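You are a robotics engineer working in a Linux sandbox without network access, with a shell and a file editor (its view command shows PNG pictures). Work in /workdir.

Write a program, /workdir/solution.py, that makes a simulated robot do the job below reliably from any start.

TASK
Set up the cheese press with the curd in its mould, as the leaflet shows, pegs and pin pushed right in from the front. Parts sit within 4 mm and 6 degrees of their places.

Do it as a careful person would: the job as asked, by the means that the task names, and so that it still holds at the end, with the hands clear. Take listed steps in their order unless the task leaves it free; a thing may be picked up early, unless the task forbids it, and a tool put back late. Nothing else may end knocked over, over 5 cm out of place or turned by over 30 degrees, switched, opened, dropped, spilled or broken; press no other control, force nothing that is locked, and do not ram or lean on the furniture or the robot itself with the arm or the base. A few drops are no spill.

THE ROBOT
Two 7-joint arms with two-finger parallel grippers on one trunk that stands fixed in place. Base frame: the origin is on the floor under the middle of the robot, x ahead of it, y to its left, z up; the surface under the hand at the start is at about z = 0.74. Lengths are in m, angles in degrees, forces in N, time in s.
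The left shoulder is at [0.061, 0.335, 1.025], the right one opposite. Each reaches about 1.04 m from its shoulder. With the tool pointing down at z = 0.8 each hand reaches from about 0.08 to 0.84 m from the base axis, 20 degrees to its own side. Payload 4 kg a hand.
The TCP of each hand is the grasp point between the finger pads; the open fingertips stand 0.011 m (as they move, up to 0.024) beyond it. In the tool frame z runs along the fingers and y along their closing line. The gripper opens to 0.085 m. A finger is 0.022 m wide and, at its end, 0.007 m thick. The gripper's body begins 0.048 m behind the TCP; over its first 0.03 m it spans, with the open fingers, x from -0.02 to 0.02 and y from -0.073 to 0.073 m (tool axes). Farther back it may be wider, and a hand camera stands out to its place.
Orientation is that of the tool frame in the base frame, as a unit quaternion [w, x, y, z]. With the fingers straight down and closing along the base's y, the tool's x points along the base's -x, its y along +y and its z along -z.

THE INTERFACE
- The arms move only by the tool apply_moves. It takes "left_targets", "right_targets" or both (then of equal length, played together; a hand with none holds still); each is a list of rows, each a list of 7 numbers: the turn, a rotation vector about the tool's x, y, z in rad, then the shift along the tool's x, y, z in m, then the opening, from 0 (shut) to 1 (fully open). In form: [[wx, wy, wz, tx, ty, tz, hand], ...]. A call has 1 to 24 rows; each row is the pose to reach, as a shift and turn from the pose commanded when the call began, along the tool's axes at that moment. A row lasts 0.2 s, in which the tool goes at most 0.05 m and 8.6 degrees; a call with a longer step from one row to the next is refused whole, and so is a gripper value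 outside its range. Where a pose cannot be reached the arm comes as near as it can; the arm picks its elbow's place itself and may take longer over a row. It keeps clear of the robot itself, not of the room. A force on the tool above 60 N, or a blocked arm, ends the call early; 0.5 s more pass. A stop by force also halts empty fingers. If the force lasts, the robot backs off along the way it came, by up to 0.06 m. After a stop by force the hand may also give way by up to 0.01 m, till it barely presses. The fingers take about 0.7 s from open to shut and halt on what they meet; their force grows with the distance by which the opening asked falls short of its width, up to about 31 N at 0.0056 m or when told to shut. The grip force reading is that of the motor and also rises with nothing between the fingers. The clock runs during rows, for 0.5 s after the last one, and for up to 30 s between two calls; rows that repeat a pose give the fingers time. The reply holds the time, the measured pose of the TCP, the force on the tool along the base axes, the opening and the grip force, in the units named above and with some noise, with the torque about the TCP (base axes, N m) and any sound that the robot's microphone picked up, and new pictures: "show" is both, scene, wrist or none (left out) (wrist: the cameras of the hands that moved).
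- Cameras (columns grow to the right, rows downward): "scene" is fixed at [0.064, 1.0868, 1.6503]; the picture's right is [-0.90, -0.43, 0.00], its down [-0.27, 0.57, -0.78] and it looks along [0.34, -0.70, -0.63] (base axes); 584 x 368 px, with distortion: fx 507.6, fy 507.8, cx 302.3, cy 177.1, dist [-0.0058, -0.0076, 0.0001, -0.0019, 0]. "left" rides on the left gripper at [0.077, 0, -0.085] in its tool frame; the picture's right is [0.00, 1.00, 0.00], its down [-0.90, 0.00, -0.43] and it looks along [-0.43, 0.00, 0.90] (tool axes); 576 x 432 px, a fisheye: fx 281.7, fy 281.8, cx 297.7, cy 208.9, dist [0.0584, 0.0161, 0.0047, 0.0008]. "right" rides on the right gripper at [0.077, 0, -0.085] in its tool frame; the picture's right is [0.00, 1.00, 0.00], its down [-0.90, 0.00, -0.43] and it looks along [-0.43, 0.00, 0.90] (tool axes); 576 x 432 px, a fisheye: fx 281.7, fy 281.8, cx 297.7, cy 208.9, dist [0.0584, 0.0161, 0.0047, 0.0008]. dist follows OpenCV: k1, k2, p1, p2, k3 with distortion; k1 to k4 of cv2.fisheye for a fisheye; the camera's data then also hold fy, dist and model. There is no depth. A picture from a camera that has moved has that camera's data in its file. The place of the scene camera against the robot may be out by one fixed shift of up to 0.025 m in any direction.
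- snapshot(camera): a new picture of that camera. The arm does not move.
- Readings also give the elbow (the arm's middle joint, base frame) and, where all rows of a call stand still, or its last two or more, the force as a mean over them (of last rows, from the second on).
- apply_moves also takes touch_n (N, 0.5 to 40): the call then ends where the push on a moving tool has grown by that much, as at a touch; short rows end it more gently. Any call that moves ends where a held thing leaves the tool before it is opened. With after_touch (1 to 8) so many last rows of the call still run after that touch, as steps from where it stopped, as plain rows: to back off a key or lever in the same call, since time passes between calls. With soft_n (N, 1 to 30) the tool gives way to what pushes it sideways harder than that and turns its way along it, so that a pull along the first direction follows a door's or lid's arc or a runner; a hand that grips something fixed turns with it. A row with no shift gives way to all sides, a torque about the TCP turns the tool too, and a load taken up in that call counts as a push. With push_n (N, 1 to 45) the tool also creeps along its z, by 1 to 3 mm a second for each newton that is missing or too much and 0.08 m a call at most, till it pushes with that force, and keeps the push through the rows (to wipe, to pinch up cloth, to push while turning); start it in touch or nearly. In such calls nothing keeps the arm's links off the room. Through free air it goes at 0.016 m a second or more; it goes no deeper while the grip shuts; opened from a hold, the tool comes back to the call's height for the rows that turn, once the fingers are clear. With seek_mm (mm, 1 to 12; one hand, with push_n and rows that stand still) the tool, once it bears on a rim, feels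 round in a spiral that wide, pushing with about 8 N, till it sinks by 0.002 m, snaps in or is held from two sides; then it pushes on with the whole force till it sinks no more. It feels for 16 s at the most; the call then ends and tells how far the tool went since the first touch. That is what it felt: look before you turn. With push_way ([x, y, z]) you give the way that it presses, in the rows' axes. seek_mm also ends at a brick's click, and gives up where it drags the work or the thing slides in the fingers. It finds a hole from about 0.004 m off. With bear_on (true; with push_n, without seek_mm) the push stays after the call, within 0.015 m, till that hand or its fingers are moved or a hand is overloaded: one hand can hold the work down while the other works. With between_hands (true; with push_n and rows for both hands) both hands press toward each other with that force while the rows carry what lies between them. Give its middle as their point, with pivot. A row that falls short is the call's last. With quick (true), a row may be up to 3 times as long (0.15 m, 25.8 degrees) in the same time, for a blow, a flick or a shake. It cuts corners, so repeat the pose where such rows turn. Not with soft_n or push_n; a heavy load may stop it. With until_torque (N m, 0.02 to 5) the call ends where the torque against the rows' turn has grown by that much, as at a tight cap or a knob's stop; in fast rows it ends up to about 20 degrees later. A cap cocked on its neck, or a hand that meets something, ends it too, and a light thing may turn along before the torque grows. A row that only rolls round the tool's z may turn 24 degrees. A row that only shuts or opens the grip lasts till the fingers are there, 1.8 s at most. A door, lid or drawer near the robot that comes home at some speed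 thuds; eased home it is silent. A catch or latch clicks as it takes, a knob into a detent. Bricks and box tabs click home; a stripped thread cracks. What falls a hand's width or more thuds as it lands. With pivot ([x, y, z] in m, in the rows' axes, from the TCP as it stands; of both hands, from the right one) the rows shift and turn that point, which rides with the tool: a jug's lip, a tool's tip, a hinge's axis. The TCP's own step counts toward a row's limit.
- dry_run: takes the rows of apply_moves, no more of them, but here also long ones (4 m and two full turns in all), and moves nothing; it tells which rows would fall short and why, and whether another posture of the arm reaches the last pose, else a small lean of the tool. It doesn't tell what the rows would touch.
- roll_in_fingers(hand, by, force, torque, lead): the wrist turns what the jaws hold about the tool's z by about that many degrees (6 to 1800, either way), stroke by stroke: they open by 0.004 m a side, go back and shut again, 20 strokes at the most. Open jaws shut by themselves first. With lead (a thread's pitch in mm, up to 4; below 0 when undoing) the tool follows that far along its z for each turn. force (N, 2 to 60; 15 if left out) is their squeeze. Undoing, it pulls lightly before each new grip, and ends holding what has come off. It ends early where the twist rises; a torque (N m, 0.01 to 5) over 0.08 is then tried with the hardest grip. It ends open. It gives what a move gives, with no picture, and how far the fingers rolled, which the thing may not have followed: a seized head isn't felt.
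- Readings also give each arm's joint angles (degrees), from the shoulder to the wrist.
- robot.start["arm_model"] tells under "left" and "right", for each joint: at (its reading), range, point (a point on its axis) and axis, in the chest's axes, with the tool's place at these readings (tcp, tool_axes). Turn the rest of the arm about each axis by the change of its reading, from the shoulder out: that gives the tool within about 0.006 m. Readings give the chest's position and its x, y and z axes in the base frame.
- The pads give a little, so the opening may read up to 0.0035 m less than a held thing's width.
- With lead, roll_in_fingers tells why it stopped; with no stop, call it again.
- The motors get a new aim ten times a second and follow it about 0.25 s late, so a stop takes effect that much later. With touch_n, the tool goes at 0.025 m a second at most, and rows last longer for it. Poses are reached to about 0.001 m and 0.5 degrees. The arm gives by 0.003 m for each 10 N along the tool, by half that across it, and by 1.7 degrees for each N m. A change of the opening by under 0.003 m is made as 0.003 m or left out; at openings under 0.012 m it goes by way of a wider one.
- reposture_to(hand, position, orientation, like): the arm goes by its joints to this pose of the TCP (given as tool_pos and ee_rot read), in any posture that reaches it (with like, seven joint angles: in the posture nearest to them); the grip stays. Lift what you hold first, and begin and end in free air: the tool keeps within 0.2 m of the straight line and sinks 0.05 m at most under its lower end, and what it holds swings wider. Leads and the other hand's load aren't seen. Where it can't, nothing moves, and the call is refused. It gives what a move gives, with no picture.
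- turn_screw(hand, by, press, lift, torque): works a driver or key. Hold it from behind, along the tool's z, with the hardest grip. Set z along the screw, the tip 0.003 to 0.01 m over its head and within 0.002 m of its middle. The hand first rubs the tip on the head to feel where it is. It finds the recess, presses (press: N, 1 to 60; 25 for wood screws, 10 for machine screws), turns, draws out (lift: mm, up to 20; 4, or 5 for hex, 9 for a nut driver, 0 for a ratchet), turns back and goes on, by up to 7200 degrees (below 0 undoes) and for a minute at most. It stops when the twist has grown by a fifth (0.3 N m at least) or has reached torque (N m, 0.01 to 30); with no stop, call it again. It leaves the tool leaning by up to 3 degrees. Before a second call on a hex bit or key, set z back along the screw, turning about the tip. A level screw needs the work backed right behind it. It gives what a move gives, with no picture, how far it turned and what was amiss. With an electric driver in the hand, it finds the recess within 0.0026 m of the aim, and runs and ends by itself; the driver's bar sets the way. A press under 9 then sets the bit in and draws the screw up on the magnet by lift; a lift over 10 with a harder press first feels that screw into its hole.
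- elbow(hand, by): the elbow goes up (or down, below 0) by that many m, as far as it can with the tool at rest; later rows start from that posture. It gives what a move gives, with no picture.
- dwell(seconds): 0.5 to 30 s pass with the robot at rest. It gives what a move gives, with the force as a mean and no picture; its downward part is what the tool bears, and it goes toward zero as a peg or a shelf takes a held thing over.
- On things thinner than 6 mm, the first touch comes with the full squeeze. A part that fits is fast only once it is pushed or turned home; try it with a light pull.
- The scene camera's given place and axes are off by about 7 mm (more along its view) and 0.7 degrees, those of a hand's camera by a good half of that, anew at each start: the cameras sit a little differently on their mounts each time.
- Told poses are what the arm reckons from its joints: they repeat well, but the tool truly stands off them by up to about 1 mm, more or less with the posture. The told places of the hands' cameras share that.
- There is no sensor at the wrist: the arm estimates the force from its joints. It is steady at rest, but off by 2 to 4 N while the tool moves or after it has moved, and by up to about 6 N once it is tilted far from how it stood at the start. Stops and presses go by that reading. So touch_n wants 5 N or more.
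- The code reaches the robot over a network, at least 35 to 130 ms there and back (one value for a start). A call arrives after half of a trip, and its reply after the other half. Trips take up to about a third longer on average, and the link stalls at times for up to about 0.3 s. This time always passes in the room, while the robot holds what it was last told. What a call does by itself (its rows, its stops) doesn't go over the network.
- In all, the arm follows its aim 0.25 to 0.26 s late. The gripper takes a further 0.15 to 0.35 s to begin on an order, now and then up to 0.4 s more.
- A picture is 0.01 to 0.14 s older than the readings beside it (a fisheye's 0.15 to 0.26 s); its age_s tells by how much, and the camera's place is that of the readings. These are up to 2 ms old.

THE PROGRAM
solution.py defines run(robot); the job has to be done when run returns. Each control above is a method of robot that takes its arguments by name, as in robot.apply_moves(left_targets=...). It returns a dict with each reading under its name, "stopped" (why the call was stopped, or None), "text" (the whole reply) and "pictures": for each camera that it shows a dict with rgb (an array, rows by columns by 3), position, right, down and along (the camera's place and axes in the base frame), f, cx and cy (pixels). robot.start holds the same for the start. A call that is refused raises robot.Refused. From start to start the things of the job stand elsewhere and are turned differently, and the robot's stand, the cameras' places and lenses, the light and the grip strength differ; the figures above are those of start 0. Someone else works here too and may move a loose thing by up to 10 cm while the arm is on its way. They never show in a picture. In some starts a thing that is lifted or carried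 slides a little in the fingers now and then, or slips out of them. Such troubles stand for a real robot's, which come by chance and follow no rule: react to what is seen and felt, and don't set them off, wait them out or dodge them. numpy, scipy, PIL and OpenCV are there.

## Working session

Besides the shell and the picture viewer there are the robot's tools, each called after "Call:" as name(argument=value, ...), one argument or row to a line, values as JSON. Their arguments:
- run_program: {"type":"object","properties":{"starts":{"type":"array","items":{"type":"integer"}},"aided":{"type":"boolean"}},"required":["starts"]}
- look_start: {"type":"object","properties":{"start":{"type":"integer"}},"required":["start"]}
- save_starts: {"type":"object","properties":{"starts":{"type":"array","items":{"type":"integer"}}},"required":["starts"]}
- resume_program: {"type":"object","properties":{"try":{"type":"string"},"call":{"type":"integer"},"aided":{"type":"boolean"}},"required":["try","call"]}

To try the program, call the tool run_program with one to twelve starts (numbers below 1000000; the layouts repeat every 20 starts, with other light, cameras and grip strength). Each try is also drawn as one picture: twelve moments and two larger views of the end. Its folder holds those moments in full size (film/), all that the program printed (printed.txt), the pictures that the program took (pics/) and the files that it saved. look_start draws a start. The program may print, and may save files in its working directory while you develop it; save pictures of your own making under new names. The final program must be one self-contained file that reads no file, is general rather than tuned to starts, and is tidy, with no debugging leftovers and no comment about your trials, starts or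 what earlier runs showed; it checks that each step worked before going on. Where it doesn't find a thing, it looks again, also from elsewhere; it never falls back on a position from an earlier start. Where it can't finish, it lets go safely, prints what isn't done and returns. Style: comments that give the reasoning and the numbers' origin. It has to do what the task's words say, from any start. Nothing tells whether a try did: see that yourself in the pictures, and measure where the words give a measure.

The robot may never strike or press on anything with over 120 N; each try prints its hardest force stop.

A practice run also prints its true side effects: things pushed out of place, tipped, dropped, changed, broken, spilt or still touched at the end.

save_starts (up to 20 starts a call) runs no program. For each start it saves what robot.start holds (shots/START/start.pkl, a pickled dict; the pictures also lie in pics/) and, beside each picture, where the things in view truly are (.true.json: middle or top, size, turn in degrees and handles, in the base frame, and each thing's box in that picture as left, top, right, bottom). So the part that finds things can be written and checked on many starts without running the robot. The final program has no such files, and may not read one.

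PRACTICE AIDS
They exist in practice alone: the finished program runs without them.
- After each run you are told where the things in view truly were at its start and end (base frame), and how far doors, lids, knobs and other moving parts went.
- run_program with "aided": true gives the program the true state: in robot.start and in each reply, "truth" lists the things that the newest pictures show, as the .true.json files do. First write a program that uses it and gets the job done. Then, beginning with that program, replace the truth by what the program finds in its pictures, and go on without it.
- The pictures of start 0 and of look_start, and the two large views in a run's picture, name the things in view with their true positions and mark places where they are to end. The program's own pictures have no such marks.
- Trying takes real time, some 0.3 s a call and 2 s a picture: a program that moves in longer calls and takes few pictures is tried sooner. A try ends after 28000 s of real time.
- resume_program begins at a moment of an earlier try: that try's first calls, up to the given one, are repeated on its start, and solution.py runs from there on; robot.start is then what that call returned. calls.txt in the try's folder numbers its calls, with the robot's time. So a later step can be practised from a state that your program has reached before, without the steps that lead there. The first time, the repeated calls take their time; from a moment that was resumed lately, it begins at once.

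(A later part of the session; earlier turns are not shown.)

```bash
cd /workdir && cat src/c_sight.py src/d_find.py
```

```text
# ---------------------------------------------------------------- seeing

class Body:
    """A thing with a pose: in the base frame, or on a parent (the frame, or a hand)."""

    def __init__(self, shape=None, T=np.eye(4), parent=None, kind=None):
        self.shape, self.T, self.parent, self.kind = shape, T, parent, kind

    @property
    def world(self):
        return self.parent.world @ self.T if self.parent else self.T

    def attach(self, parent):
        self.T = inv(parent.world) @ self.world if parent else self.world
        self.parent = parent

    def chain(self):
        return [self] + (self.parent.chain() if self.parent else [])


COARSE = 4                                     # px


class View:
    """One picture of a hand's fisheye camera."""

    def __init__(self, picture, arm):
        self.rgb = np.asarray(picture["rgb"])
        self.focal, self.centre = np.float32([[picture["f"], picture["fy"]], [picture["cx"], picture["cy"]]])
        self.dist = np.float32(picture["dist"])
        self.hand, self.mount = arm.hand, arm.mount
        self.fingers = [Body(shape, parent=arm.hand) for shape in hand_shapes(round(arm.width), 1.0)]
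        # The camera's axes are told with one more digit than the tool's quaternion.
        axes = Rotation.from_matrix(np.c_[picture["right"], picture["down"], picture["along"]]).as_matrix()
        self.tool = arm.hand.T.copy()
        self.tool[:3, :3] = axes @ MOUNT[:3, :3].T
        # Colour counts for more than brightness: shading moves an edge, a change of hue doesn't.
        image = self.rgb.astype(np.float32)
        grey = image.mean(axis=2, keepdims=True)
        self.image = cv2.GaussianBlur(grey + 1.5 * (image - grey), (0, 0), 0.6)

    @cached_property
    def gradients(self):
        soft = cv2.GaussianBlur(self.image, (0, 0), 1.2)
        return cv2.Sobel(soft, -1, 1, 0) / 8, cv2.Sobel(soft, -1, 0, 1) / 8

    def pose_of(self, body):
        """A body's pose in the camera frame; None stands for the base frame."""
        if body is None:
            return inv(self.tool @ self.mount.T)
        if body is self.hand:
            return inv(self.mount.T)
        return self.pose_of(body.parent) @ body.T

    def bend(self, angle):
        """OpenCV's fisheye law: the radius in the picture for an angle off the axis."""
        (k1, k2, k3, k4), square = self.dist, angle * angle
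        return angle * (1 + square * (k1 + square * (k2 + square * (k3 + square * k4))))

    def project(self, points):
        x, y, z = np.moveaxis(points, -1, 0)
        r = np.sqrt(x * x + y * y) + 1e-9
        scale = self.bend(np.arctan2(r, z)) / r
        return np.stack([x * scale * self.focal[0] + self.centre[0], y * scale * self.focal[1] + self.centre[1]], -1)

    @cached_property
    def rays(self):
        """The directions through a coarse grid of pixels, COARSE apart."""
        v, u = np.mgrid[:self.rgb.shape[0]:COARSE, :self.rgb.shape[1]:COARSE] + (COARSE - 1) / 2
        bent = (np.c_[u.ravel(), v.ravel()] - self.centre) / self.focal
        angles = np.linspace(0, 1.5, 100)
        angle = np.interp(length(bent), self.bend(angles), angles)
        return np.c_[unit(bent) * np.sin(angle)[:, None], np.cos(angle)]

    def open_rays(self, others):
        """Which of the rays meet neither the fingers nor any of `others`."""
        free = self.inside(self.project(self.rays), 0)
        for body in [*self.fingers, *others]:
            T = self.pose_of(body)
            free[free] = np.isinf(body.shape.hit(inv(T)[:3, 3], self.rays[free] @ T[:3, :3]))
        return free

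    @cached_property
    def tints(self):
        """Each pixel's lightness, redness and yellowness, as logarithms against the table's grey
        (that takes out the light, the exposure and the colour cast), and the contrast round it."""
        logs = np.log(cv2.GaussianBlur(self.rgb, (0, 0), 0.8).astype(np.float32) + 8)
        camera = inv(self.pose_of(None))
        rays = self.rays @ camera[:3, :3].T
        spots = camera[:3, 3] + rays * (TABLE_Z - camera[2, 3]) / np.minimum(rays[:, 2:], -1e-6)
        on_table = self.open_rays([]) & (abs(spots[:, 0] - 0.6) < 0.33) & (abs(spots[:, 1]) < 0.6)
        axes = np.float32([[1 / 3, 1, 0], [1 / 3, -1, 1], [1 / 3, 0, -1]])
        tints = logs @ axes
        samples = tints[::COARSE, ::COARSE].reshape(-1, 3)[on_table | (on_table.sum() < 50)]
        samples = samples[::len(samples) // 400 + 1]
        # The table is the commonest colour that is nearly neutral.
        crowd = (length((samples[:, None] - samples) / (0.15, 0.04, 0.04)) < 1).sum(axis=1)
        tints -= samples[(crowd * np.exp(-(samples[:, 1:] ** 2).sum(axis=1) / 0.2 ** 2)).argmax()]
        relief = abs(tints[..., 0] - cv2.GaussianBlur(tints[..., 0], (0, 0), 3))
        return [*cv2.split(tints), cv2.GaussianBlur(relief, (0, 0), 1.5)]

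    def likeness(self, colour, where=slice(None)):
        """From 0 to 1 for each pixel: whether its tints lie in the colour's ranges."""
        margins = [np.minimum(tint[where] - low, high - tint[where]) / softness
                   for tint, (low, high), softness in zip(self.tints, colour, (0.15, 0.04, 0.06, 0.04))]
        return np.clip(np.min(margins, axis=0) + 0.5, 0, 1)

    def inside(self, pixels, border=4):
        size = np.array(self.rgb.shape[1::-1])
        in_circle = length((pixels - self.centre) / self.focal) < 1.18
        return in_circle & within(pixels, (border, border), size - 1 - border)

    def unhidden(self, points, others, fingers=True):
        """Which of the points (camera frame) show in the picture."""
        shown = self.inside(self.project(points)) & (points[:, 2] > 0.02)
        for body in [*others, *self.fingers * fingers]:
            back = inv(self.pose_of(body))
            shown[shown] = ~body.shape.hides(back[:3, 3], carry(back, points[shown]))
        return shown

    def shown(self, body, others):
        """The share of a body that lies in the picture and isn't hidden by anything else."""
        skin = body.shape.skin[::len(body.shape.skin) // 60 + 1]
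        return self.unhidden(carry(self.pose_of(body), skin), [b for b in others if b is not body]).mean()

    def edges_of(self, body, others):
        """A body's visible edge samples: camera-frame points, their pixels and their normals."""
        T = self.pose_of(body)
        points, tangents = body.shape.outline(inv(T)[:3, 3])
        points, tangents = carry(T, points), tangents @ T[:3, :3].T
        keep = length(np.cross(unit(points), tangents)) > 0.3    # not seen end-on
        keep[keep] = self.unhidden(points[keep], [body] + [b for b in others if b is not body],
                                   fingers=body.shape is not PADS)
        points, tangents = points[keep], tangents[keep]
        pixels = self.project(points)
        along = unit(self.project(points + 1e-4 * tangents) - pixels)
        return points, pixels, np.c_[-along[:, 1], along[:, 0]]

    def search(self, pixels, normals, reach):
        """The offset (px) along each normal to the likeliest edge, and that edge's contrast."""
        steps = np.arange(-reach - 1, reach + 1.01, 0.5)
        along = np.c_[-normals[:, 1], normals[:, 0]]
        profile = 0
        for side in (-1.2, 0, 1.2):
            where = (pixels[:, None] + steps[:, None] * normals[:, None] + side * along[:, None]).astype(np.float32)
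            profile = profile + cv2.remap(self.image, where, None, cv2.INTER_CUBIC, borderMode=cv2.BORDER_REPLICATE)
        slope = length(profile[:, 2:] - profile[:, :-2]) / (3 * np.sqrt(3))
        middle, steps = slope[:, 1:-1], steps[2:-2]
        peaks = (middle > slope[:, :-2]) & (middle >= slope[:, 2:])
        score = peaks * np.sqrt(middle) * np.exp(-0.5 * (steps / (0.6 * reach)) ** 2)
        i, j = np.arange(len(pixels)), score.argmax(axis=1)
        a, b, c = slope[i, j], slope[i, j + 1], slope[i, j + 2]
        found = score[i, j] > 0
        offset = steps[j] + 0.25 * (a - c) / np.minimum(a - 2 * b + c, -1e-6)
        return np.where(found, offset, reach), b * found


def spread(x, y, z, about_x=0.0, about_y=0.0, about_z=0.0):
    """How far a pose may be off along (mm) and about (degrees) its own axes."""
    return np.diag(np.r_[np.array([x, y, z]) * MM, np.radians([about_x, about_y, about_z])])


def spread_in(axes, body_pose, doubt):
    """A spread that is given in other axes (the tool's, the table's), for use on a body."""
    R = body_pose[:3, :3].T @ axes[:3, :3]
    return np.kron(np.eye(2), R) @ doubt


def lock_on(views, body, span, others=()):
    """Tries thousands of poses within `span` of the present one and keeps the one with most edge
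    under its outline. This gets `fit` past the parallel edges on which it could settle."""
    outlines = [(view, *view.edges_of(body, others)) for view in views]
    chance, best = np.random.default_rng(0), np.zeros((1, 6))
    for share, count in ((1, 4000), (0.2, 1200), (0.05, 400)):
        moves = np.resize(best, (count, 6)) + share * chance.uniform(-1, 1, (count, 6)) @ span.T
        moves = np.vstack([best, moves])
        turns = Rotation.from_rotvec(moves[:, 3:]).as_matrix()
        scores = np.zeros(len(moves))
        for view, points, _, normals in outlines:
            if len(points):
                T, few = view.pose_of(body), slice(None, None, len(points) // 120 + 1)
                moved = (np.float32(T[:3, :3] @ turns) @ np.float32(carry(inv(T), points[few]).T)
                         + np.float32(carry(T, moves[:, :3]))[..., None])
                pixels = view.project(moved.transpose(0, 2, 1))
                across = sum(cv2.remap(g, pixels, None, cv2.INTER_LINEAR) * n[:, None]
                             for g, n in zip(view.gradients, np.float32(normals[few].T)))
                scores += np.sqrt(np.minimum(length(across), 30)).mean(axis=1) * len(points)
        best = moves[np.argsort(-scores, kind="stable")[:count // 130]]
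    body.T = body.T @ untwist(best[0])


def fit(sightings, loose, others=(), reaches=(5, 4, 3, 2, 2), priors=None):
    """Moves the `loose` bodies ({body: spread}) until the models' edges lie on the pictures' edges.

    `sightings` are (view, body) pairs; `others` may hide them. Gauss-Newton steps with a
    shrinking search range (px); a body's starting pose, or its entry in `priors`, is its prior."""
    bodies = list(loose)
    priors = {b: (priors or {}).get(b, b.T) for b in bodies}
    state = {b: np.linalg.lstsq(loose[b], twist(inv(priors[b]) @ b.T), rcond=1e-6)[0] for b in bodies}
    for reach in reaches:
        H, g = np.eye(6 * len(bodies)), -np.concatenate([state[b] for b in bodies])
        for view, body in sightings:
            points, pixels, normals = view.edges_of(body, others)
            if len(points) < 3:
                continue
            offset, contrast = view.search(pixels, normals, reach)
            pull = np.stack([((view.project(points + 1e-5 * e) - pixels) * normals).sum(axis=1) / 1e-5
                             for e in np.eye(3)], axis=1)
            J = np.zeros((len(points), len(g)))
            for k, b in enumerate(bodies):
                if b is view.mount:
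                    J[:, 6 * k:6 * k + 6] = -np.c_[pull, np.cross(points, pull)] @ loose[b]
                elif b in body.chain():
                    T = view.pose_of(b)
                    local = pull @ T[:3, :3]
                    J[:, 6 * k:6 * k + 6] = np.c_[local, np.cross(carry(inv(T), points), local)] @ loose[b]
            # Neighbouring samples share their errors, so each counts as if it were 1.5 px in doubt.
            weight = np.clip(contrast / 7, 0, 1) ** 2 / (1 + (offset / (0.35 * reach)) ** 2) ** 2 / 1.5 ** 2
            H += J.T @ (J * weight[:, None])
            g += J.T @ (weight * offset)
        step = np.linalg.solve(H, g).reshape(-1, 6)
        for b, change in zip(bodies, step):
            state[b] = state[b] + change
            b.T = priors[b] @ untwist(loose[b] @ state[b])


def support(views, body, others=()):
    """The share of a body's visible edges that the pictures show where the model has them."""
    hits = []
    for view in views:
        _, pixels, normals = view.edges_of(body, others)
        if len(pixels):
            offset, contrast = view.search(pixels, normals, 2)
            hits.append(np.clip(contrast / 6, 0, 1) ** 2 * np.exp(-0.5 * (offset / 0.7) ** 2))
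    return np.concatenate(hits).sum() / (sum(map(len, hits)) + 10) if hits else 0.0


# ---------------------------------------------------------------- finding things on the table

TABLE_AREA = np.array([(0.14, -0.78), (1.0, 0.78)])    # corners (x, y) of the area that is searched
SURE = 0.4             # edge support: a true match has 0.5 to 0.9, a chance one stays under 0.35


def guesses(views, kind, rest, others, area, count):
    """Likely poses of a part that lies on the table in a given way.

    The pictures' likeness to its colour is mapped onto level planes, and the part's slices
    at these heights are matched against the maps at every turn."""
    skin = carry(rest, kind.shape.skin)
    middle = np.r_[(skin[:, :2].min(axis=0) + skin[:, :2].max(axis=0)) / 2, 0]
    skin = skin - middle
    cell = np.clip(np.ptp(skin[:, :2], axis=0).min() / 8, 2 * MM, 5 * MM)
    xs, ys = np.meshgrid(*[np.arange(low, high, cell) for low, high in area.T], indexing="ij")
    masks = [cv2.resize(view.open_rays(others).astype(np.float32).reshape(-1, view.rgb.shape[1] // COARSE),
                        view.rgb.shape[1::-1]) for view in views]
    images = [np.dstack([view.likeness(kind.colour) * mask, mask]) for view, mask in zip(views, masks)]
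    levels = (skin[:, 2] + MM) // (36 * MM)
    slices = [skin[levels == level] for level in np.unique(levels)]
    maps = []
    for points in slices:
        plane = np.dstack([xs, ys, np.full(xs.shape, TABLE_Z + points[:, 2].mean())])
        total = sum(cv2.remap(image, view.project(np.float32(carry(view.pose_of(None), plane))), None,
                              cv2.INTER_LINEAR) for view, image in zip(views, images))
        maps.append(total[..., 0] / (total[..., 1] + 0.2))

    half = int(length(skin[:, :2]).max() / cell) + 6
    bins = (np.arange(-half, half + 2) - 0.5) * cell
    upright = kind.round and abs(rest[2, 2]) > 0.99
    peaks = []
    for yaw in [0] if upright else range(*kind.yaws, 5 if half > 25 else 10):
        score = 0
        for k, (points, likeness) in enumerate(zip(slices, maps)):
            kernel = np.histogram2d(*carry(turn("z", yaw), points)[:, :2].T, bins)[0].astype(np.float32) / len(skin)
            if k == 0:                                 # round its foot, the colour has to end
                solid = cv2.dilate((kernel > 0).astype(np.float32), np.ones((3, 3)))
                ring = cv2.dilate(solid, np.ones((7, 7))) - solid
                kernel -= 0.7 * kernel.sum() * ring / ring.sum()
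            score = score + cv2.filter2D(likeness, -1, kernel, borderType=cv2.BORDER_CONSTANT)
        tops = np.flatnonzero((score == cv2.dilate(score, np.ones((7, 7)))) & (score > 0.04))
        peaks += [(score.flat[i], xs.flat[i], ys.flat[i], yaw) for i in tops[np.argsort(-score.flat[tops])[:count]]]
    kept = []
    for score, x, y, yaw in sorted(peaks, reverse=True):
        if all(np.hypot(x - a, y - b) > 5 * cell or abs((yaw - c + 180) % 360 - 180) > 25 for _, a, b, c in kept):
            kept.append((score, x, y, yaw))
            if len(kept) == count:
                break
    return [shift(x, y, TABLE_Z) @ turn("z", yaw) @ shift(*-middle) @ rest
            for score, x, y, yaw in kept if score > 0.4 * kept[0][0]]


def paint(views, body, others):
    """The share of a body's visible surface that has its colour."""
    skin, values = body.shape.skin[::len(body.shape.skin) // 200 + 1], [np.zeros(3)]
    for view in views:
        points = carry(view.pose_of(body), skin)
        u, v = view.project(points[view.unhidden(points, [body, *others])]).round().astype(int).T
        values.append(view.likeness(body.kind.colour, (v, u)))
    return np.concatenate(values).mean()


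def on_table(body, slide, turning, lift=0.0):
    """The spread of a thing that rests on the table (mm, degrees, mm)."""
    upright = body.kind.round and abs(body.world[2, 2]) > 0.99
    return spread_in(np.eye(4), body.world, spread(slide, slide, lift, 0, 0, 0 if upright else turning))


def seeing(views, body, others):
    """The nearest few pictures that show a fair part of a body."""
    views = [v for v in views if v.shown(body, others) > 0.3]
    return sorted(views, key=lambda v: length(carry(v.pose_of(body), body.shape.middle)))[:5]


def find(views, kind, others, area=TABLE_AREA, rests=None):
    """The part as a body lying on the table, or None if nothing in the pictures matches it well."""
    best, best_score, size = None, 0, kind.shape.radius / MM
    for rest in rests or kind.rests[:1]:
        for T in guesses(views, kind, rest, others, area, 3 if kind.round else 6):
            body = Body(kind.shape, T, None, kind)
            seen = seeing(views, body, others)
            lock_on(seen, body, on_table(body, 7 + size / 12, min(25, 1200 / size)), others)
            lift = 3 if kind is CURD else 0.5          # the curd may lie on the saucer
            fit([(v, body) for v in seen], {body: on_table(body, 3, 3, lift)}, others, (4, 3, 2, 2))
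            edges, colour = support(seen, body, others), paint(seen, body, others)
            if edges > SURE and colour > 0.25 and edges * colour ** 0.3 > best_score:
                best, best_score = body, edges * colour ** 0.3
    return best
```

```bash
cd /workdir && cat src/e_arm.py src/f_bench.py src/g_plan.py hooks/survey0.py off.py tmp/t6.py tmp/t8.py
```

```text
# ---------------------------------------------------------------- moving

class Trouble(Exception):
    """A step didn't go as planned; the message says how."""


class NoWay(Trouble):
    """No way was found to make a move; nothing has moved."""


UPPER_ARM, FOREARM, WRIST_TO_TCP = 0.4208, 0.3143, 0.3095      # from the robot's arm model


def swing_and_yaw(T):
    """A tool orientation as its lean from straight down (rotation vector) and its yaw."""
    swing = unit(np.cross(-UP, T[:3, 2])) * np.radians(angle_between(-UP, T[:3, 2]))
    return swing, heading((spin(-swing) @ T)[:3, 1]) - 90


def between(A, B, laps=0, step=0.04, turn_step=7.5, least=0):
    """Poses from A (left out) to B, in steps that one row may take. `laps` adds whole turns."""
    (swing_a, yaw_a), (swing_b, yaw_b) = swing_and_yaw(A), swing_and_yaw(B)
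    yaw = (yaw_b - yaw_a + 180) % 360 - 180 + 360 * laps
    angle = abs(yaw) + np.degrees(length(swing_b - swing_a))
    n = int(max(gap(A, B)[0] / step, angle / turn_step, least)) + 1
    return [shift(*(A + s * (B - A))[:3, 3]) @ spin(swing_a + s * (swing_b - swing_a))
            @ turn("z", yaw_a + s * yaw) @ DOWN for s in np.arange(1, n + 1) / n]


class Arm:
    """One arm: its reach, its latest readings and the calls that move it."""

    def __init__(self, robot, side):
        self.robot, self.side = robot, side
        self.sign = 1 if side == "left" else -1
        self.shoulder = np.add(robot.start["chest position"], robot.start["arm_model"][side]["point"][1])
        self.hand, self.mount = Body(), Body(T=MOUNT)
        self.held = self.grasp = None
        self.read(robot.start)
        self.aim, self.opening = self.hand.T, self.width

    def read(self, reply):
        w, x, y, z = reply[self.side + "_ee_rot"]
        self.hand.T = shift(*reply[self.side + "_tool_pos"]) @ spin(Rotation.from_quat([x, y, z, w]).as_rotvec())
        self.width = reply[self.side + "_grip_width"] / MM
        self.force = np.array(reply[self.side + "_force"])
        self.last_joint = self.sign * reply[self.side + "_joint angles"][6]
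        self.reply = reply

    def posture(self, T):
        """Elbow, wrist, their span from the shoulder and the three wrist angles, with the elbow up."""
        wrist = T[:3, 3] - WRIST_TO_TCP * T[:3, 2]
        span = length(wrist - self.shoulder)
        line = (wrist - self.shoulder) / span
        up = unit(UP - line * line[2])
        along = (UPPER_ARM ** 2 - FOREARM ** 2 + span ** 2) / (2 * span)
        elbow = self.shoulder + along * line + np.sqrt(max(UPPER_ARM ** 2 - along ** 2, 0)) * up
        hinge = unit(np.cross(wrist - elbow, T[:3, 2]))
        roll = np.degrees(np.arctan2(-hinge @ T[:3, 0], -hinge @ T[:3, 1]))
        return elbow, wrist, span, angle_between(np.cross(up, line), hinge), angle_between(wrist - elbow, T[:3, 2]), roll

    def strain(self, T):
        """0 for a pose well inside the joints' ranges, 1 at the usable limit, more beyond."""
        _, _, span, sideways, bend, roll = self.posture(T)
        # The limits: a span of 0.243 to 0.735 m, 117 degrees of bend, 175 of roll.
        # Near no bend the wrist is singular.
        return max(0, (span - 0.64) / 0.086, (0.32 - span) / 0.06, (bend - 95) / 18, (30 - bend) / 20,
                   (sideways - 90) / 40, (abs(roll) - 140) / 29)

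    def can_follow(self, poses):
        """Whether a path stays in reach, and the last joint never has to pass its end."""
        rolls = [self.last_joint]
        for T in [self.aim] + poses:
            _, _, span, _, bend, roll = self.posture(T)
            rolls.append(rolls[-1] + (roll - rolls[-1] + 180) % 360 - 180)
            if T is not self.aim and (not 0.25 < span < 0.731 or not 6 < bend < 116):
                return False
        return max(map(abs, rolls[2:])) < max(176, abs(rolls[1]) + 8) and abs(rolls[-1]) < 176

    def rows(self, poses):
        rows, last = [], np.zeros(3)
        for T in poses:
            six = twist(inv(self.aim) @ T)
            # Past half a turn, the rotation vector has to keep growing instead of flipping over.
            last = min(six[3:], six[3:] - 2 * np.pi * unit(six[3:]), key=lambda v: length(v - last))
            rows.append([*map(float, last), *map(float, six[:3]), min(self.opening / OPEN, 1.0)])
        return rows

    def robot_agrees(self, poses):
        """Asks the robot, which also knows where its own body and its other arm are."""
        picked = [poses[int(k)] for k in np.unique(np.linspace(0, len(poses) - 1, 24).round())]
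        try:
            return "fall short" not in self.robot.dry_run(**{self.side + "_targets": self.rows(picked)})["text"]
        except self.robot.Refused:
            return False

    def follow(self, poses, **options):
        """Runs through the poses; returns why the robot stopped, or None."""
        while poses:
            # A row's turn is given from the call's start and has to stay under half a turn.
            chunk, poses = poses[:22], poses[22:]
            self.read(self.robot.apply_moves(**{self.side + "_targets": self.rows(chunk)}, **options))
            stopped = self.reply["stopped"]
            distance, angle = gap(self.hand.T, chunk[-1])
            if not stopped and (distance > 0.012 or angle > 4):
                stopped = "the arm fell short"
            self.aim = self.hand.T if stopped else chunk[-1]
            if stopped:
                return stopped
        return None

    def move(self, T, step=0.02, **options):
        return self.follow(between(self.aim, T, step=step, turn_step=5), **options)

    def set_fingers(self, opening):
        self.opening = float(np.clip(opening, 0, OPEN))
        self.follow([self.aim] * 2)

    def look(self):
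        """A picture, taken once the arm has settled: it is up to 0.26 s older than the readings."""
        self.follow([self.aim] * 3, show="wrist")
        view = View(self.reply["pictures"][self.side], self)
        self.hand.T = view.tool
        return view


# ---------------------------------------------------------------- keeping clear

TIGHT, ROOMY = 6 * MM, 20 * MM                 # the least gap allowed, and the gap kept when passing
ROBOT_X = 0.15                                 # the arms' columns and the mast end about here


class Room:
    """What a moving hand could run into, as a cloud of points."""

    def __init__(self, bodies):
        self.points = np.vstack([carry(b.world, b.shape.skin) for b in bodies])

    def gap(self, shape, T, limit=ROOMY):
        corners = carry(T, shape.corners)
        low, high = corners.min(axis=0), corners.max(axis=0)
        near = self.points[within(self.points, low - limit, high + limit)]
        return min(shape.nearest(carry(inv(T), near), limit), max(low[2] - TABLE_Z, 0))

    def round_hand(self, T, opening, held=None):
        """The gap round a hand. Fingertips and the held part are known exactly, so they count 5 mm more."""
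        tips, rest = hand_shapes(round(opening))
        gaps = [self.gap(tips, T) + 5 * MM, self.gap(rest, T)]
        if held:
            gaps += [self.gap(held.shape, T @ held.T) + 5 * MM,
                     carry(T @ held.T, held.shape.corners)[:, 0].min() - ROBOT_X]
        return min(gaps)


def moved(T, vector):
    return shift(*vector) @ T


def routes(arm, A, B):
    """Paths from A to B, the direct ones first: up, across and down, turning either way round."""
    def raised(T, height):
        T = moved(T, UP * max(height - T[2, 3], 0))
        _, wrist, span, *_ = arm.posture(T)
        inward = unit((arm.shoulder - wrist) * (1, 1, 0))
        return moved(T, 1.2 * inward * max(span - 0.725, 0))       # draw in where the arm is too short

    step = 0.03 if arm.held else 0.04
    for bulge in (0, 0.6):
        for height in [0, *np.arange(max(A[2, 3], B[2, 3]), 1.2, 0.03)]:
            A2, B2 = (raised(A, height), raised(B, height)) if height else (A, B)
            # A bulge leads through the middle of the arm's space.
            aside = bulge * ((0.45, 0.25 * arm.sign, 1.15) - (A2 + B2)[:3, 3] / 2)
            for laps in (0, 1, -1):
                across = between(A2, B2, laps, step / (1 + bulge), least=int(length(aside) * 160))
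                across = [moved(T, aside * np.sin(np.pi * (k + 1) / len(across))) for k, T in enumerate(across)]
                # The arm lags behind its aim; a repeated pose keeps it from cutting the corner.
                yield between(A, A2, 0, step) + [A2] + across + [B2] + between(B2, B, 0, step)


def viewpoint(target, distance, yaw, tilt):
    """The tool pose that shows `target` in the upper part of the picture, clear of the fingers."""
    T = turn("z", yaw) @ turn("y", tilt) @ DOWN
    sight = T @ MOUNT @ turn("x", 12)
    return moved(T, np.asarray(target) - sight[:3, 3] - distance * sight[:3, 2])


# ---------------------------------------------------------------- the workplace

# Large and distinct things are sought first; what is found is masked out for the rest.
SEARCH_ORDER = [FRAME, LEAFLET, LEVER, BAR, LINER, CUP, FOLLOWER, CURD, SAUCER, MOULD, LARGE, PAN,
                PLUNGER, SMALL, PIN, *PEGS]
# Spots (x, y), with the hand's yaw and tilt, that cover the left half of the table; mirrored for the right.
STATIONS = (0.40, 0.44, 70, 10), (0.52, 0.08, 90, 22), (0.66, 0.2, 180, 25), (0.54, 0.3, 270, 2)
SECOND_STATIONS = (0.33, 0.15, 40, 5), (0.62, 0.48, 150, 20), (0.36, 0.35, 220, 10), (0.6, 0.0, 300, -5)


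class Bench:
    """The two arms, and where everything is believed to be."""

    def __init__(self, robot):
        self.arms = [Arm(robot, side) for side in HANDS]
        self.things = {}
        self.first_views = [View(robot.start["pictures"][arm.side], arm) for arm in self.arms]

    def other(self, arm):
        return self.arms[arm is self.arms[0]]

    def bodies(self, *but):
        return [b for b in self.things.values() if b not in but]

    def room(self, arm, *but, alone=False):
        """Everything in the way of an arm; `alone` leaves out the other hand, which will make way."""
        other = self.other(arm)
        hand = [Body(shape, parent=other.hand) for shape in hand_shapes(round(other.width))]
        bodies = self.bodies(arm.held, *but) + ([] if alone else hand)
        return Room(bodies or [Body(PADS)])

    def travel(self, arm, goal):
        """Moves through free air by the first route that is in reach and clear of everything."""
        room, start = self.room(arm), arm.aim
        opening = max(arm.width, arm.opening)
        floor = min(TIGHT, *(room.round_hand(T, opening, arm.held) for T in (start, goal))) - 0.5 * MM

        def clear(T):
            # Straight above either end a narrow gap will do; further out it has to be wide.
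            away = min(length((T - end)[:2, 3]) + gap(T, end)[1] * 1.5 * MM for end in (start, goal))
            return room.round_hand(T, opening, arm.held) >= min(floor + 0.3 * away, ROOMY)

        asked = 0
        for poses in routes(arm, start, goal):
            if asked < 8 and arm.can_follow(poses) and all(map(clear, poses)):
                asked += 1
                if len(poses) < 8 or arm.robot_agrees(poses):
                    stopped = arm.follow(poses)
                    if stopped:
                        raise Trouble(f"the {arm.side} arm was stopped on its way: {stopped}")
                    return
        raise NoWay(f"the {arm.side} arm has no clear way")

    def park(self, arm):
        """Takes an arm aside, above the table's near corner."""
        home = shift(0.36, 0.52 * arm.sign, 1.12) @ turn("z", 180) @ DOWN
        if gap(arm.aim, home)[0] > 0.01:
            self.travel(arm, home)

    def look_round(self, stations):
        views = []
        for arm in self.arms[::-1]:
            self.park(self.other(arm))
            for x, y, yaw, tilt in stations:
                try:
                    self.travel(arm, viewpoint((x, y * arm.sign, TABLE_Z), 0.43, yaw * arm.sign, tilt))
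                    views.append(arm.look())
                except NoWay:
                    continue
        return views

    def calibrate(self, views):
        """Finds how the cameras really sit: by the open pads, which are fixed to the hand, and by
        the frame, which has to stay in one place as the hands turn round it."""
        frame, sightings = self.things.get(FRAME), []
        for arm in self.arms:
            own, pads = [v for v in views if v.hand is arm.hand], Body(PADS, parent=arm.hand)
            if not frame:
                arm.mount.T = MOUNT
                lock_on(own, pads, spread_in(MOUNT, np.eye(4), spread(13, 13, 20)))
                arm.mount.T, pads.T = inv(pads.T) @ MOUNT, np.eye(4)
            sightings += [(v, b) for v in own for b in (pads, frame) if b]
        loose = {arm.mount: spread(4, 4, 6, 0.5, 0.5, 0.5) for arm in self.arms}
        priors = dict.fromkeys(loose, MOUNT)
        fit(sightings, {**loose, frame: on_table(frame, 10, 3, 0.3)} if frame else loose, priors=priors)

    def survey(self):
        """Finds everything on the table, looking again from elsewhere for what is missing."""
        views = self.first_views + self.look_round(STATIONS)
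        self.calibrate(views)
        for stations in (SECOND_STATIONS, STATIONS, None):
            for kind in SEARCH_ORDER:
                body = kind not in self.things and find(views, kind, self.bodies())
                if body:
                    self.things[kind] = body
                    if kind is FRAME:
                        self.calibrate(views)
            missing = [kind.name for kind in SEARCH_ORDER if kind not in self.things and kind is not SAUCER]
            if not missing or not stations:
                break
            print("Looking again for:", ", ".join(missing))
            views = views[-8:] + self.look_round(stations)
        if FRAME not in self.things:
            raise Trouble("the frame is nowhere to be seen")


# ---------------------------------------------------------------- choosing hand and grasp

class Place:
    """Where a part is to go: a pose on another body, or on the table."""

    def __init__(self, kind, on, T, way=(0, 0, -1), travel=25, drop=0.0):
        self.on, self.T, self.travel, self.drop = on, T, travel * MM, drop * MM
        self.own_way = np.array(way, float)
        self.alike = kind.alike

    @property
    def world(self):
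        return self.on.world @ self.T if self.on else self.T

    @property
    def way(self):
        return self.world[:3, :3] @ self.own_way if self.on else -UP

    def tool_poses(self, in_part):
        """The tool poses at which a part that is held by `in_part` may be let go."""
        return [moved(self.world @ s @ in_part, -self.way * self.drop) for s in self.alike]


def approach_opening(width):
    return min(width + 16, OPEN)


def release_opening(width):
    return min(width + 9, OPEN)


def hover_height(body, T):
    """How far above a grasp the fingertips clear the part, with a good view of it."""
    tips = carry(T, hand_shapes(round(OPEN))[0].corners)
    skin = carry(body.world, body.shape.skin)
    top = skin[length(skin[:, :2] - T[:2, 3]) < 0.07, 2].max()
    return max(top - tips[:, 2].min() + 25 * MM, 45 * MM)


def easiest(arm, room, poses, back, opening, steepest=65):
    """The cost and the pose of the easiest of several tool poses. The hand comes from above to
    the pose shifted by `back`, then goes straight in. Cost is strain plus lack of room."""
    rated = []
    for T in poses:
        strain = max(arm.strain(T), arm.strain(moved(T, back)))
        if strain < 1 and angle_between(T[:3, 2], -UP) < steepest:
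            rated.append((3 * strain ** 2 + gap(arm.aim, T)[1] / 500, T))
    best = np.inf, None
    path = ([back * s for s in np.linspace(0, 1, int(length(back) / 0.018) + 2)]
            + [back + UP * h for h in (0.025, 0.05, 0.08, 0.12, 0.16)])
    for cost, T in sorted(rated, key=lambda r: r[0]):
        crowding = 0
        for offset in path:
            if cost + crowding >= best[0]:
                break
            space = room.round_hand(moved(T, offset), opening)
            crowding = max(crowding, 2.5 * ((ROOMY - space) / (ROOMY - TIGHT)) ** 2 if space >= TIGHT else np.inf)
        if cost + crowding < best[0]:
            best = cost + crowding, T
    return best


def easiest_pick(arm, room, body, grasp):
    poses = [body.world @ s @ grasp.T for s in body.kind.alike]
    return easiest(arm, room, poses, UP * 0.05, approach_opening(grasp.width))


def easiest_put(arm, room, place, in_part, width):
    return easiest(arm, room, place.tool_poses(in_part), -place.way * (place.travel - place.drop),
                   release_opening(width))

import pickle
def run(robot):
    arms={s:Arm(robot,s) for s in HANDS}
    log=[(s,robot.start['pictures'][s],{k:v for k,v in robot.start.items() if k!='pictures'}) for s in HANDS]
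    def go(arm,B):
        A=arm.aim
        A2=A.copy(); A2[2,3]=max(A[2,3],1.07)
        for laps in (0,1,-1):
            poses=between(A,A2)+between(A2,B,laps)
            if arm.can_follow(poses):
                ok=arm.robot_agrees(poses)
                if ok:
                    st=arm.follow(poses)
                    st and print(arm.side,np.round(B[:3,3],3),laps,st,round(arm.strain(B),2),np.round(arm.posture(B)[2:],2),arm.reply[arm.side+'_joint angles'])
                    return not st
                print('robot disagrees',arm.side,laps,robot.dry_run(**{arm.side+'_targets':arm.rows([poses[int(k)] for k in np.unique(np.linspace(0,len(poses)-1,24).round())])})['text'])
        print('no way',arm.side,np.round(B[:3,3],3))
    def park(arm): go(arm,shift(0.36,0.52*arm.sign,1.10)@turn('z',180*arm.sign)@DOWN)
    def shot(arm,x,y,yaw,tilt):
        if go(arm,viewpoint((x,y*arm.sign,TABLE_Z),0.43,yaw*arm.sign,tilt)):
            arm.look(); log.append((arm.side,arm.reply['pictures'][arm.side],{k:v for k,v in arm.reply.items() if k!='pictures'}))
    L,R=arms['left'],arms['right']
    shot(L,0.40,0.44,70,10)
    shot(R,0.40,0.44,70,10)
    for arm in (R,L):
        shot(arm,0.52,0.08,90,22)
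        shot(arm,0.66,0.2,180,25)
        shot(arm,0.54,0.3,270,2)
        park(arm)
    pickle.dump(log,open('survey.pkl','wb'))
"""offline access to saved views"""
import pickle,glob,re,types,sys,time
import numpy as np, cv2
np.set_printoptions(precision=4,suppress=True,linewidth=200)
def source():
    return ''.join(open(f).read() for f in sorted(glob.glob('/workdir/src/*.py')))
open('/workdir/tmp/prog.py','w').write(source()); sys.path.insert(0,'/workdir/tmp')
import prog as P
def survey_file(n):
    return sorted(glob.glob(f'/workdir/runs/0*_start{n}/survey.pkl'))[-1]
def load(n):
    L=pickle.load(open(survey_file(n) if isinstance(n,int) else n,'rb'))
    robot=types.SimpleNamespace(start=L[0][2])
    arms={s:P.Arm(robot,s) for s in P.HANDS}; views=[]; truth={}
    for s,p,r in L:
        arms[s].read(r); views.append(P.View(p,arms[s]))
        for t in r.get('truth',[]): truth[(t['name'],tuple(t['centre']))]=t
    return arms,views,list(truth.values())
def grid(ims,cols,out):
    ims=list(ims)
    while len(ims)%cols: ims.append(np.zeros_like(ims[0]))
    cv2.imwrite(out,np.vstack([np.hstack(ims[r:r+cols]) for r in range(0,len(ims),cols)]))
def overlay(view,bodies,others=(),scale=2,cols=None):
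    im=cv2.resize(view.rgb[:,:,::-1],None,fx=scale,fy=scale,interpolation=cv2.INTER_CUBIC)
    for k,b in enumerate(bodies):
        _,uv,_=view.edges_of(b,others)
        for p in (uv+0.5)*scale-0.5: cv2.circle(im,(int(round(p[0])),int(round(p[1]))),0 if scale<3 else 1,cols[k] if cols else (0,255,0),-1)
    return im
NAMES={'cheese press frame':'frame','whey cup':'whey cup','drip pan':'drip pan','cheese mould':'mould','mould liner':'liner','curd round':'curd','mould follower':'follower','guide bar':'guide bar','locking peg':'left peg','plunger':'plunger','press lever':'lever','pivot pin':'pivot pin','large press weight':'large weight','small press weight':'small weight','curd saucer':'saucer','leaflet':'leaflet'}
KINDS={k.name:k for k in [P.FRAME,P.SAUCER,P.LEAFLET]+P.STEPS}
def true_pose(t):
    n=NAMES[t['name']]; x,y,z=t['centre']; T=P.shift(x,y,t['foot_top_z'][0])@P.turn('z',t['yaw'])
    if n=='drip pan': T=T@P.at(y=14.5)
    if n=='lever': T=T@P.at(x=-139.5)
    if n=='guide bar': T=T@P.at(z=8)
    if n=='left peg': T=T@P.turn('z',90)@P.at(-8.5,0,6.8)
    if n=='pivot pin': T=T@P.turn('z',90)@P.at(-9.2,0,6.6)
    if n=='plunger': T=T@P.at(z=82)@P.turn('x',180)
    if n=='leaflet': T=T@P.at(y=-96.5)
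    return KINDS[n],T
from off import *
from prog import *
ORDER=[FRAME,LEAFLET,LEVER,BAR,LINER,CUP,FOLLOWER,CURD,SAUCER,MOULD,LARGE,PAN,PLUNGER,SMALL,PIN,*PEGS]
out={}
for n in map(int,sys.argv[1:]):
    t0=time.time()
    arms,views,truth=load(n); tp=[true_pose(t) for t in truth]
    pads={s:Body(PADS,parent=a.hand) for s,a in arms.items()}
    ps=[(v,pads[s]) for v in views for s in arms if v.hand is arms[s].hand]
    for s,a in arms.items():
        lock_on([v for v in views if v.hand is a.hand],pads[s],spread_in(MOUNT,np.eye(4),spread(13,13,20)))
        a.mount.T,pads[s].T=inv(pads[s].T)@MOUNT,np.eye(4)
    ms={a.mount:spread(4,4,6,0.5,0.5,0.5) for a in arms.values()}; pri={m:MOUNT for m in ms}
    fit(ps,ms,priors=pri); known=[]; line=f'{n:2d}'
    for k in ORDER:
        b=find(views,k,known)
        if not b: line+=f' {k.name} NONE'; continue
        if k is FRAME: fit(ps+[(v,b) for v in views],{**ms,b:spread(20,20,1,0,0,5)},priors=pri)
        known.append(b); m=carry(b.T,k.shape.middle)
        err=min([max(np.linalg.norm(carry(T,k.shape.middle)-m)*1e3,0 if k.round else min(gap(b.T@s,T)[1] for s in k.alike)) for kk,T in tp if kk.shape is k.shape] or [0])
        line+=f" {k.name} ERR{err:.0f}" if err>3.5 else ""
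    print(line,f'{time.time()-t0:.0f}s',flush=True)
    pickle.dump(({s:a.mount.T for s,a in arms.items()},[(b.kind.name,b.T) for b in known]),open(f'tmp/world{n}.pkl','wb'))
from off import *
from prog import *
def bench_for(n):
    L=pickle.load(open(survey_file(n),'rb')); st=dict(L[0][2],pictures={s:p for s,p,_ in L[:2]})
    b=Bench(types.SimpleNamespace(start=st)); mounts,bs=pickle.load(open(f'tmp/world{n}.pkl','rb'))
    for k,T in bs: b.things[KINDS[k]]=Body(KINDS[k].shape,T,None,KINDS[k])
    for a in b.arms: a.aim=shift(0.36,0.52*a.sign,1.12)@turn('z',180)@DOWN
    return b
if __name__=='__main__':
  for n in map(int,sys.argv[1:]):
    b=bench_for(n); line=f'{n:2d}'; t0=time.time()
    for kind in STEPS:
        body=b.things[kind]; place=Place(kind,b.things[KINDS[kind.on]],kind.seat,kind.way,kind.travel,kind.drop)
        room=b.room(b.arms[0],body,alone=True); best=(np.inf,); bp=bq=(np.inf,)
        for i,g in enumerate(kind.grasps):
            for a in b.arms:
                p=easiest_pick(a,room,body,g if kind is not PLUNGER else SHAFT_GRASPS[min(i,2)])[0]; q=easiest_put(a,room,place,g.T,g.width)[0]
                best=min(best,(p+q+g.cost,a.side[0],i)); bp=min(bp,(p+g.cost,a.side[0],i)); bq=min(bq,(q+g.cost,a.side[0],i))
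        f=lambda x: f"{x[1]}{x[2]}:{x[0]:.1f}" if np.isfinite(x[0]) else 'XX'
        line+=f" {kind.name.split()[-1][:4] if kind not in(LARGE,SMALL) else kind.name[:3]} "+(f(best) if best[0]<5 and kind is not PLUNGER else f"[{f(best)} {f(bp)}>{f(bq)}]")
        body.T,body.parent=place.T,place.on
    print(line,f'{time.time()-t0:.0f}s',flush=True)
```

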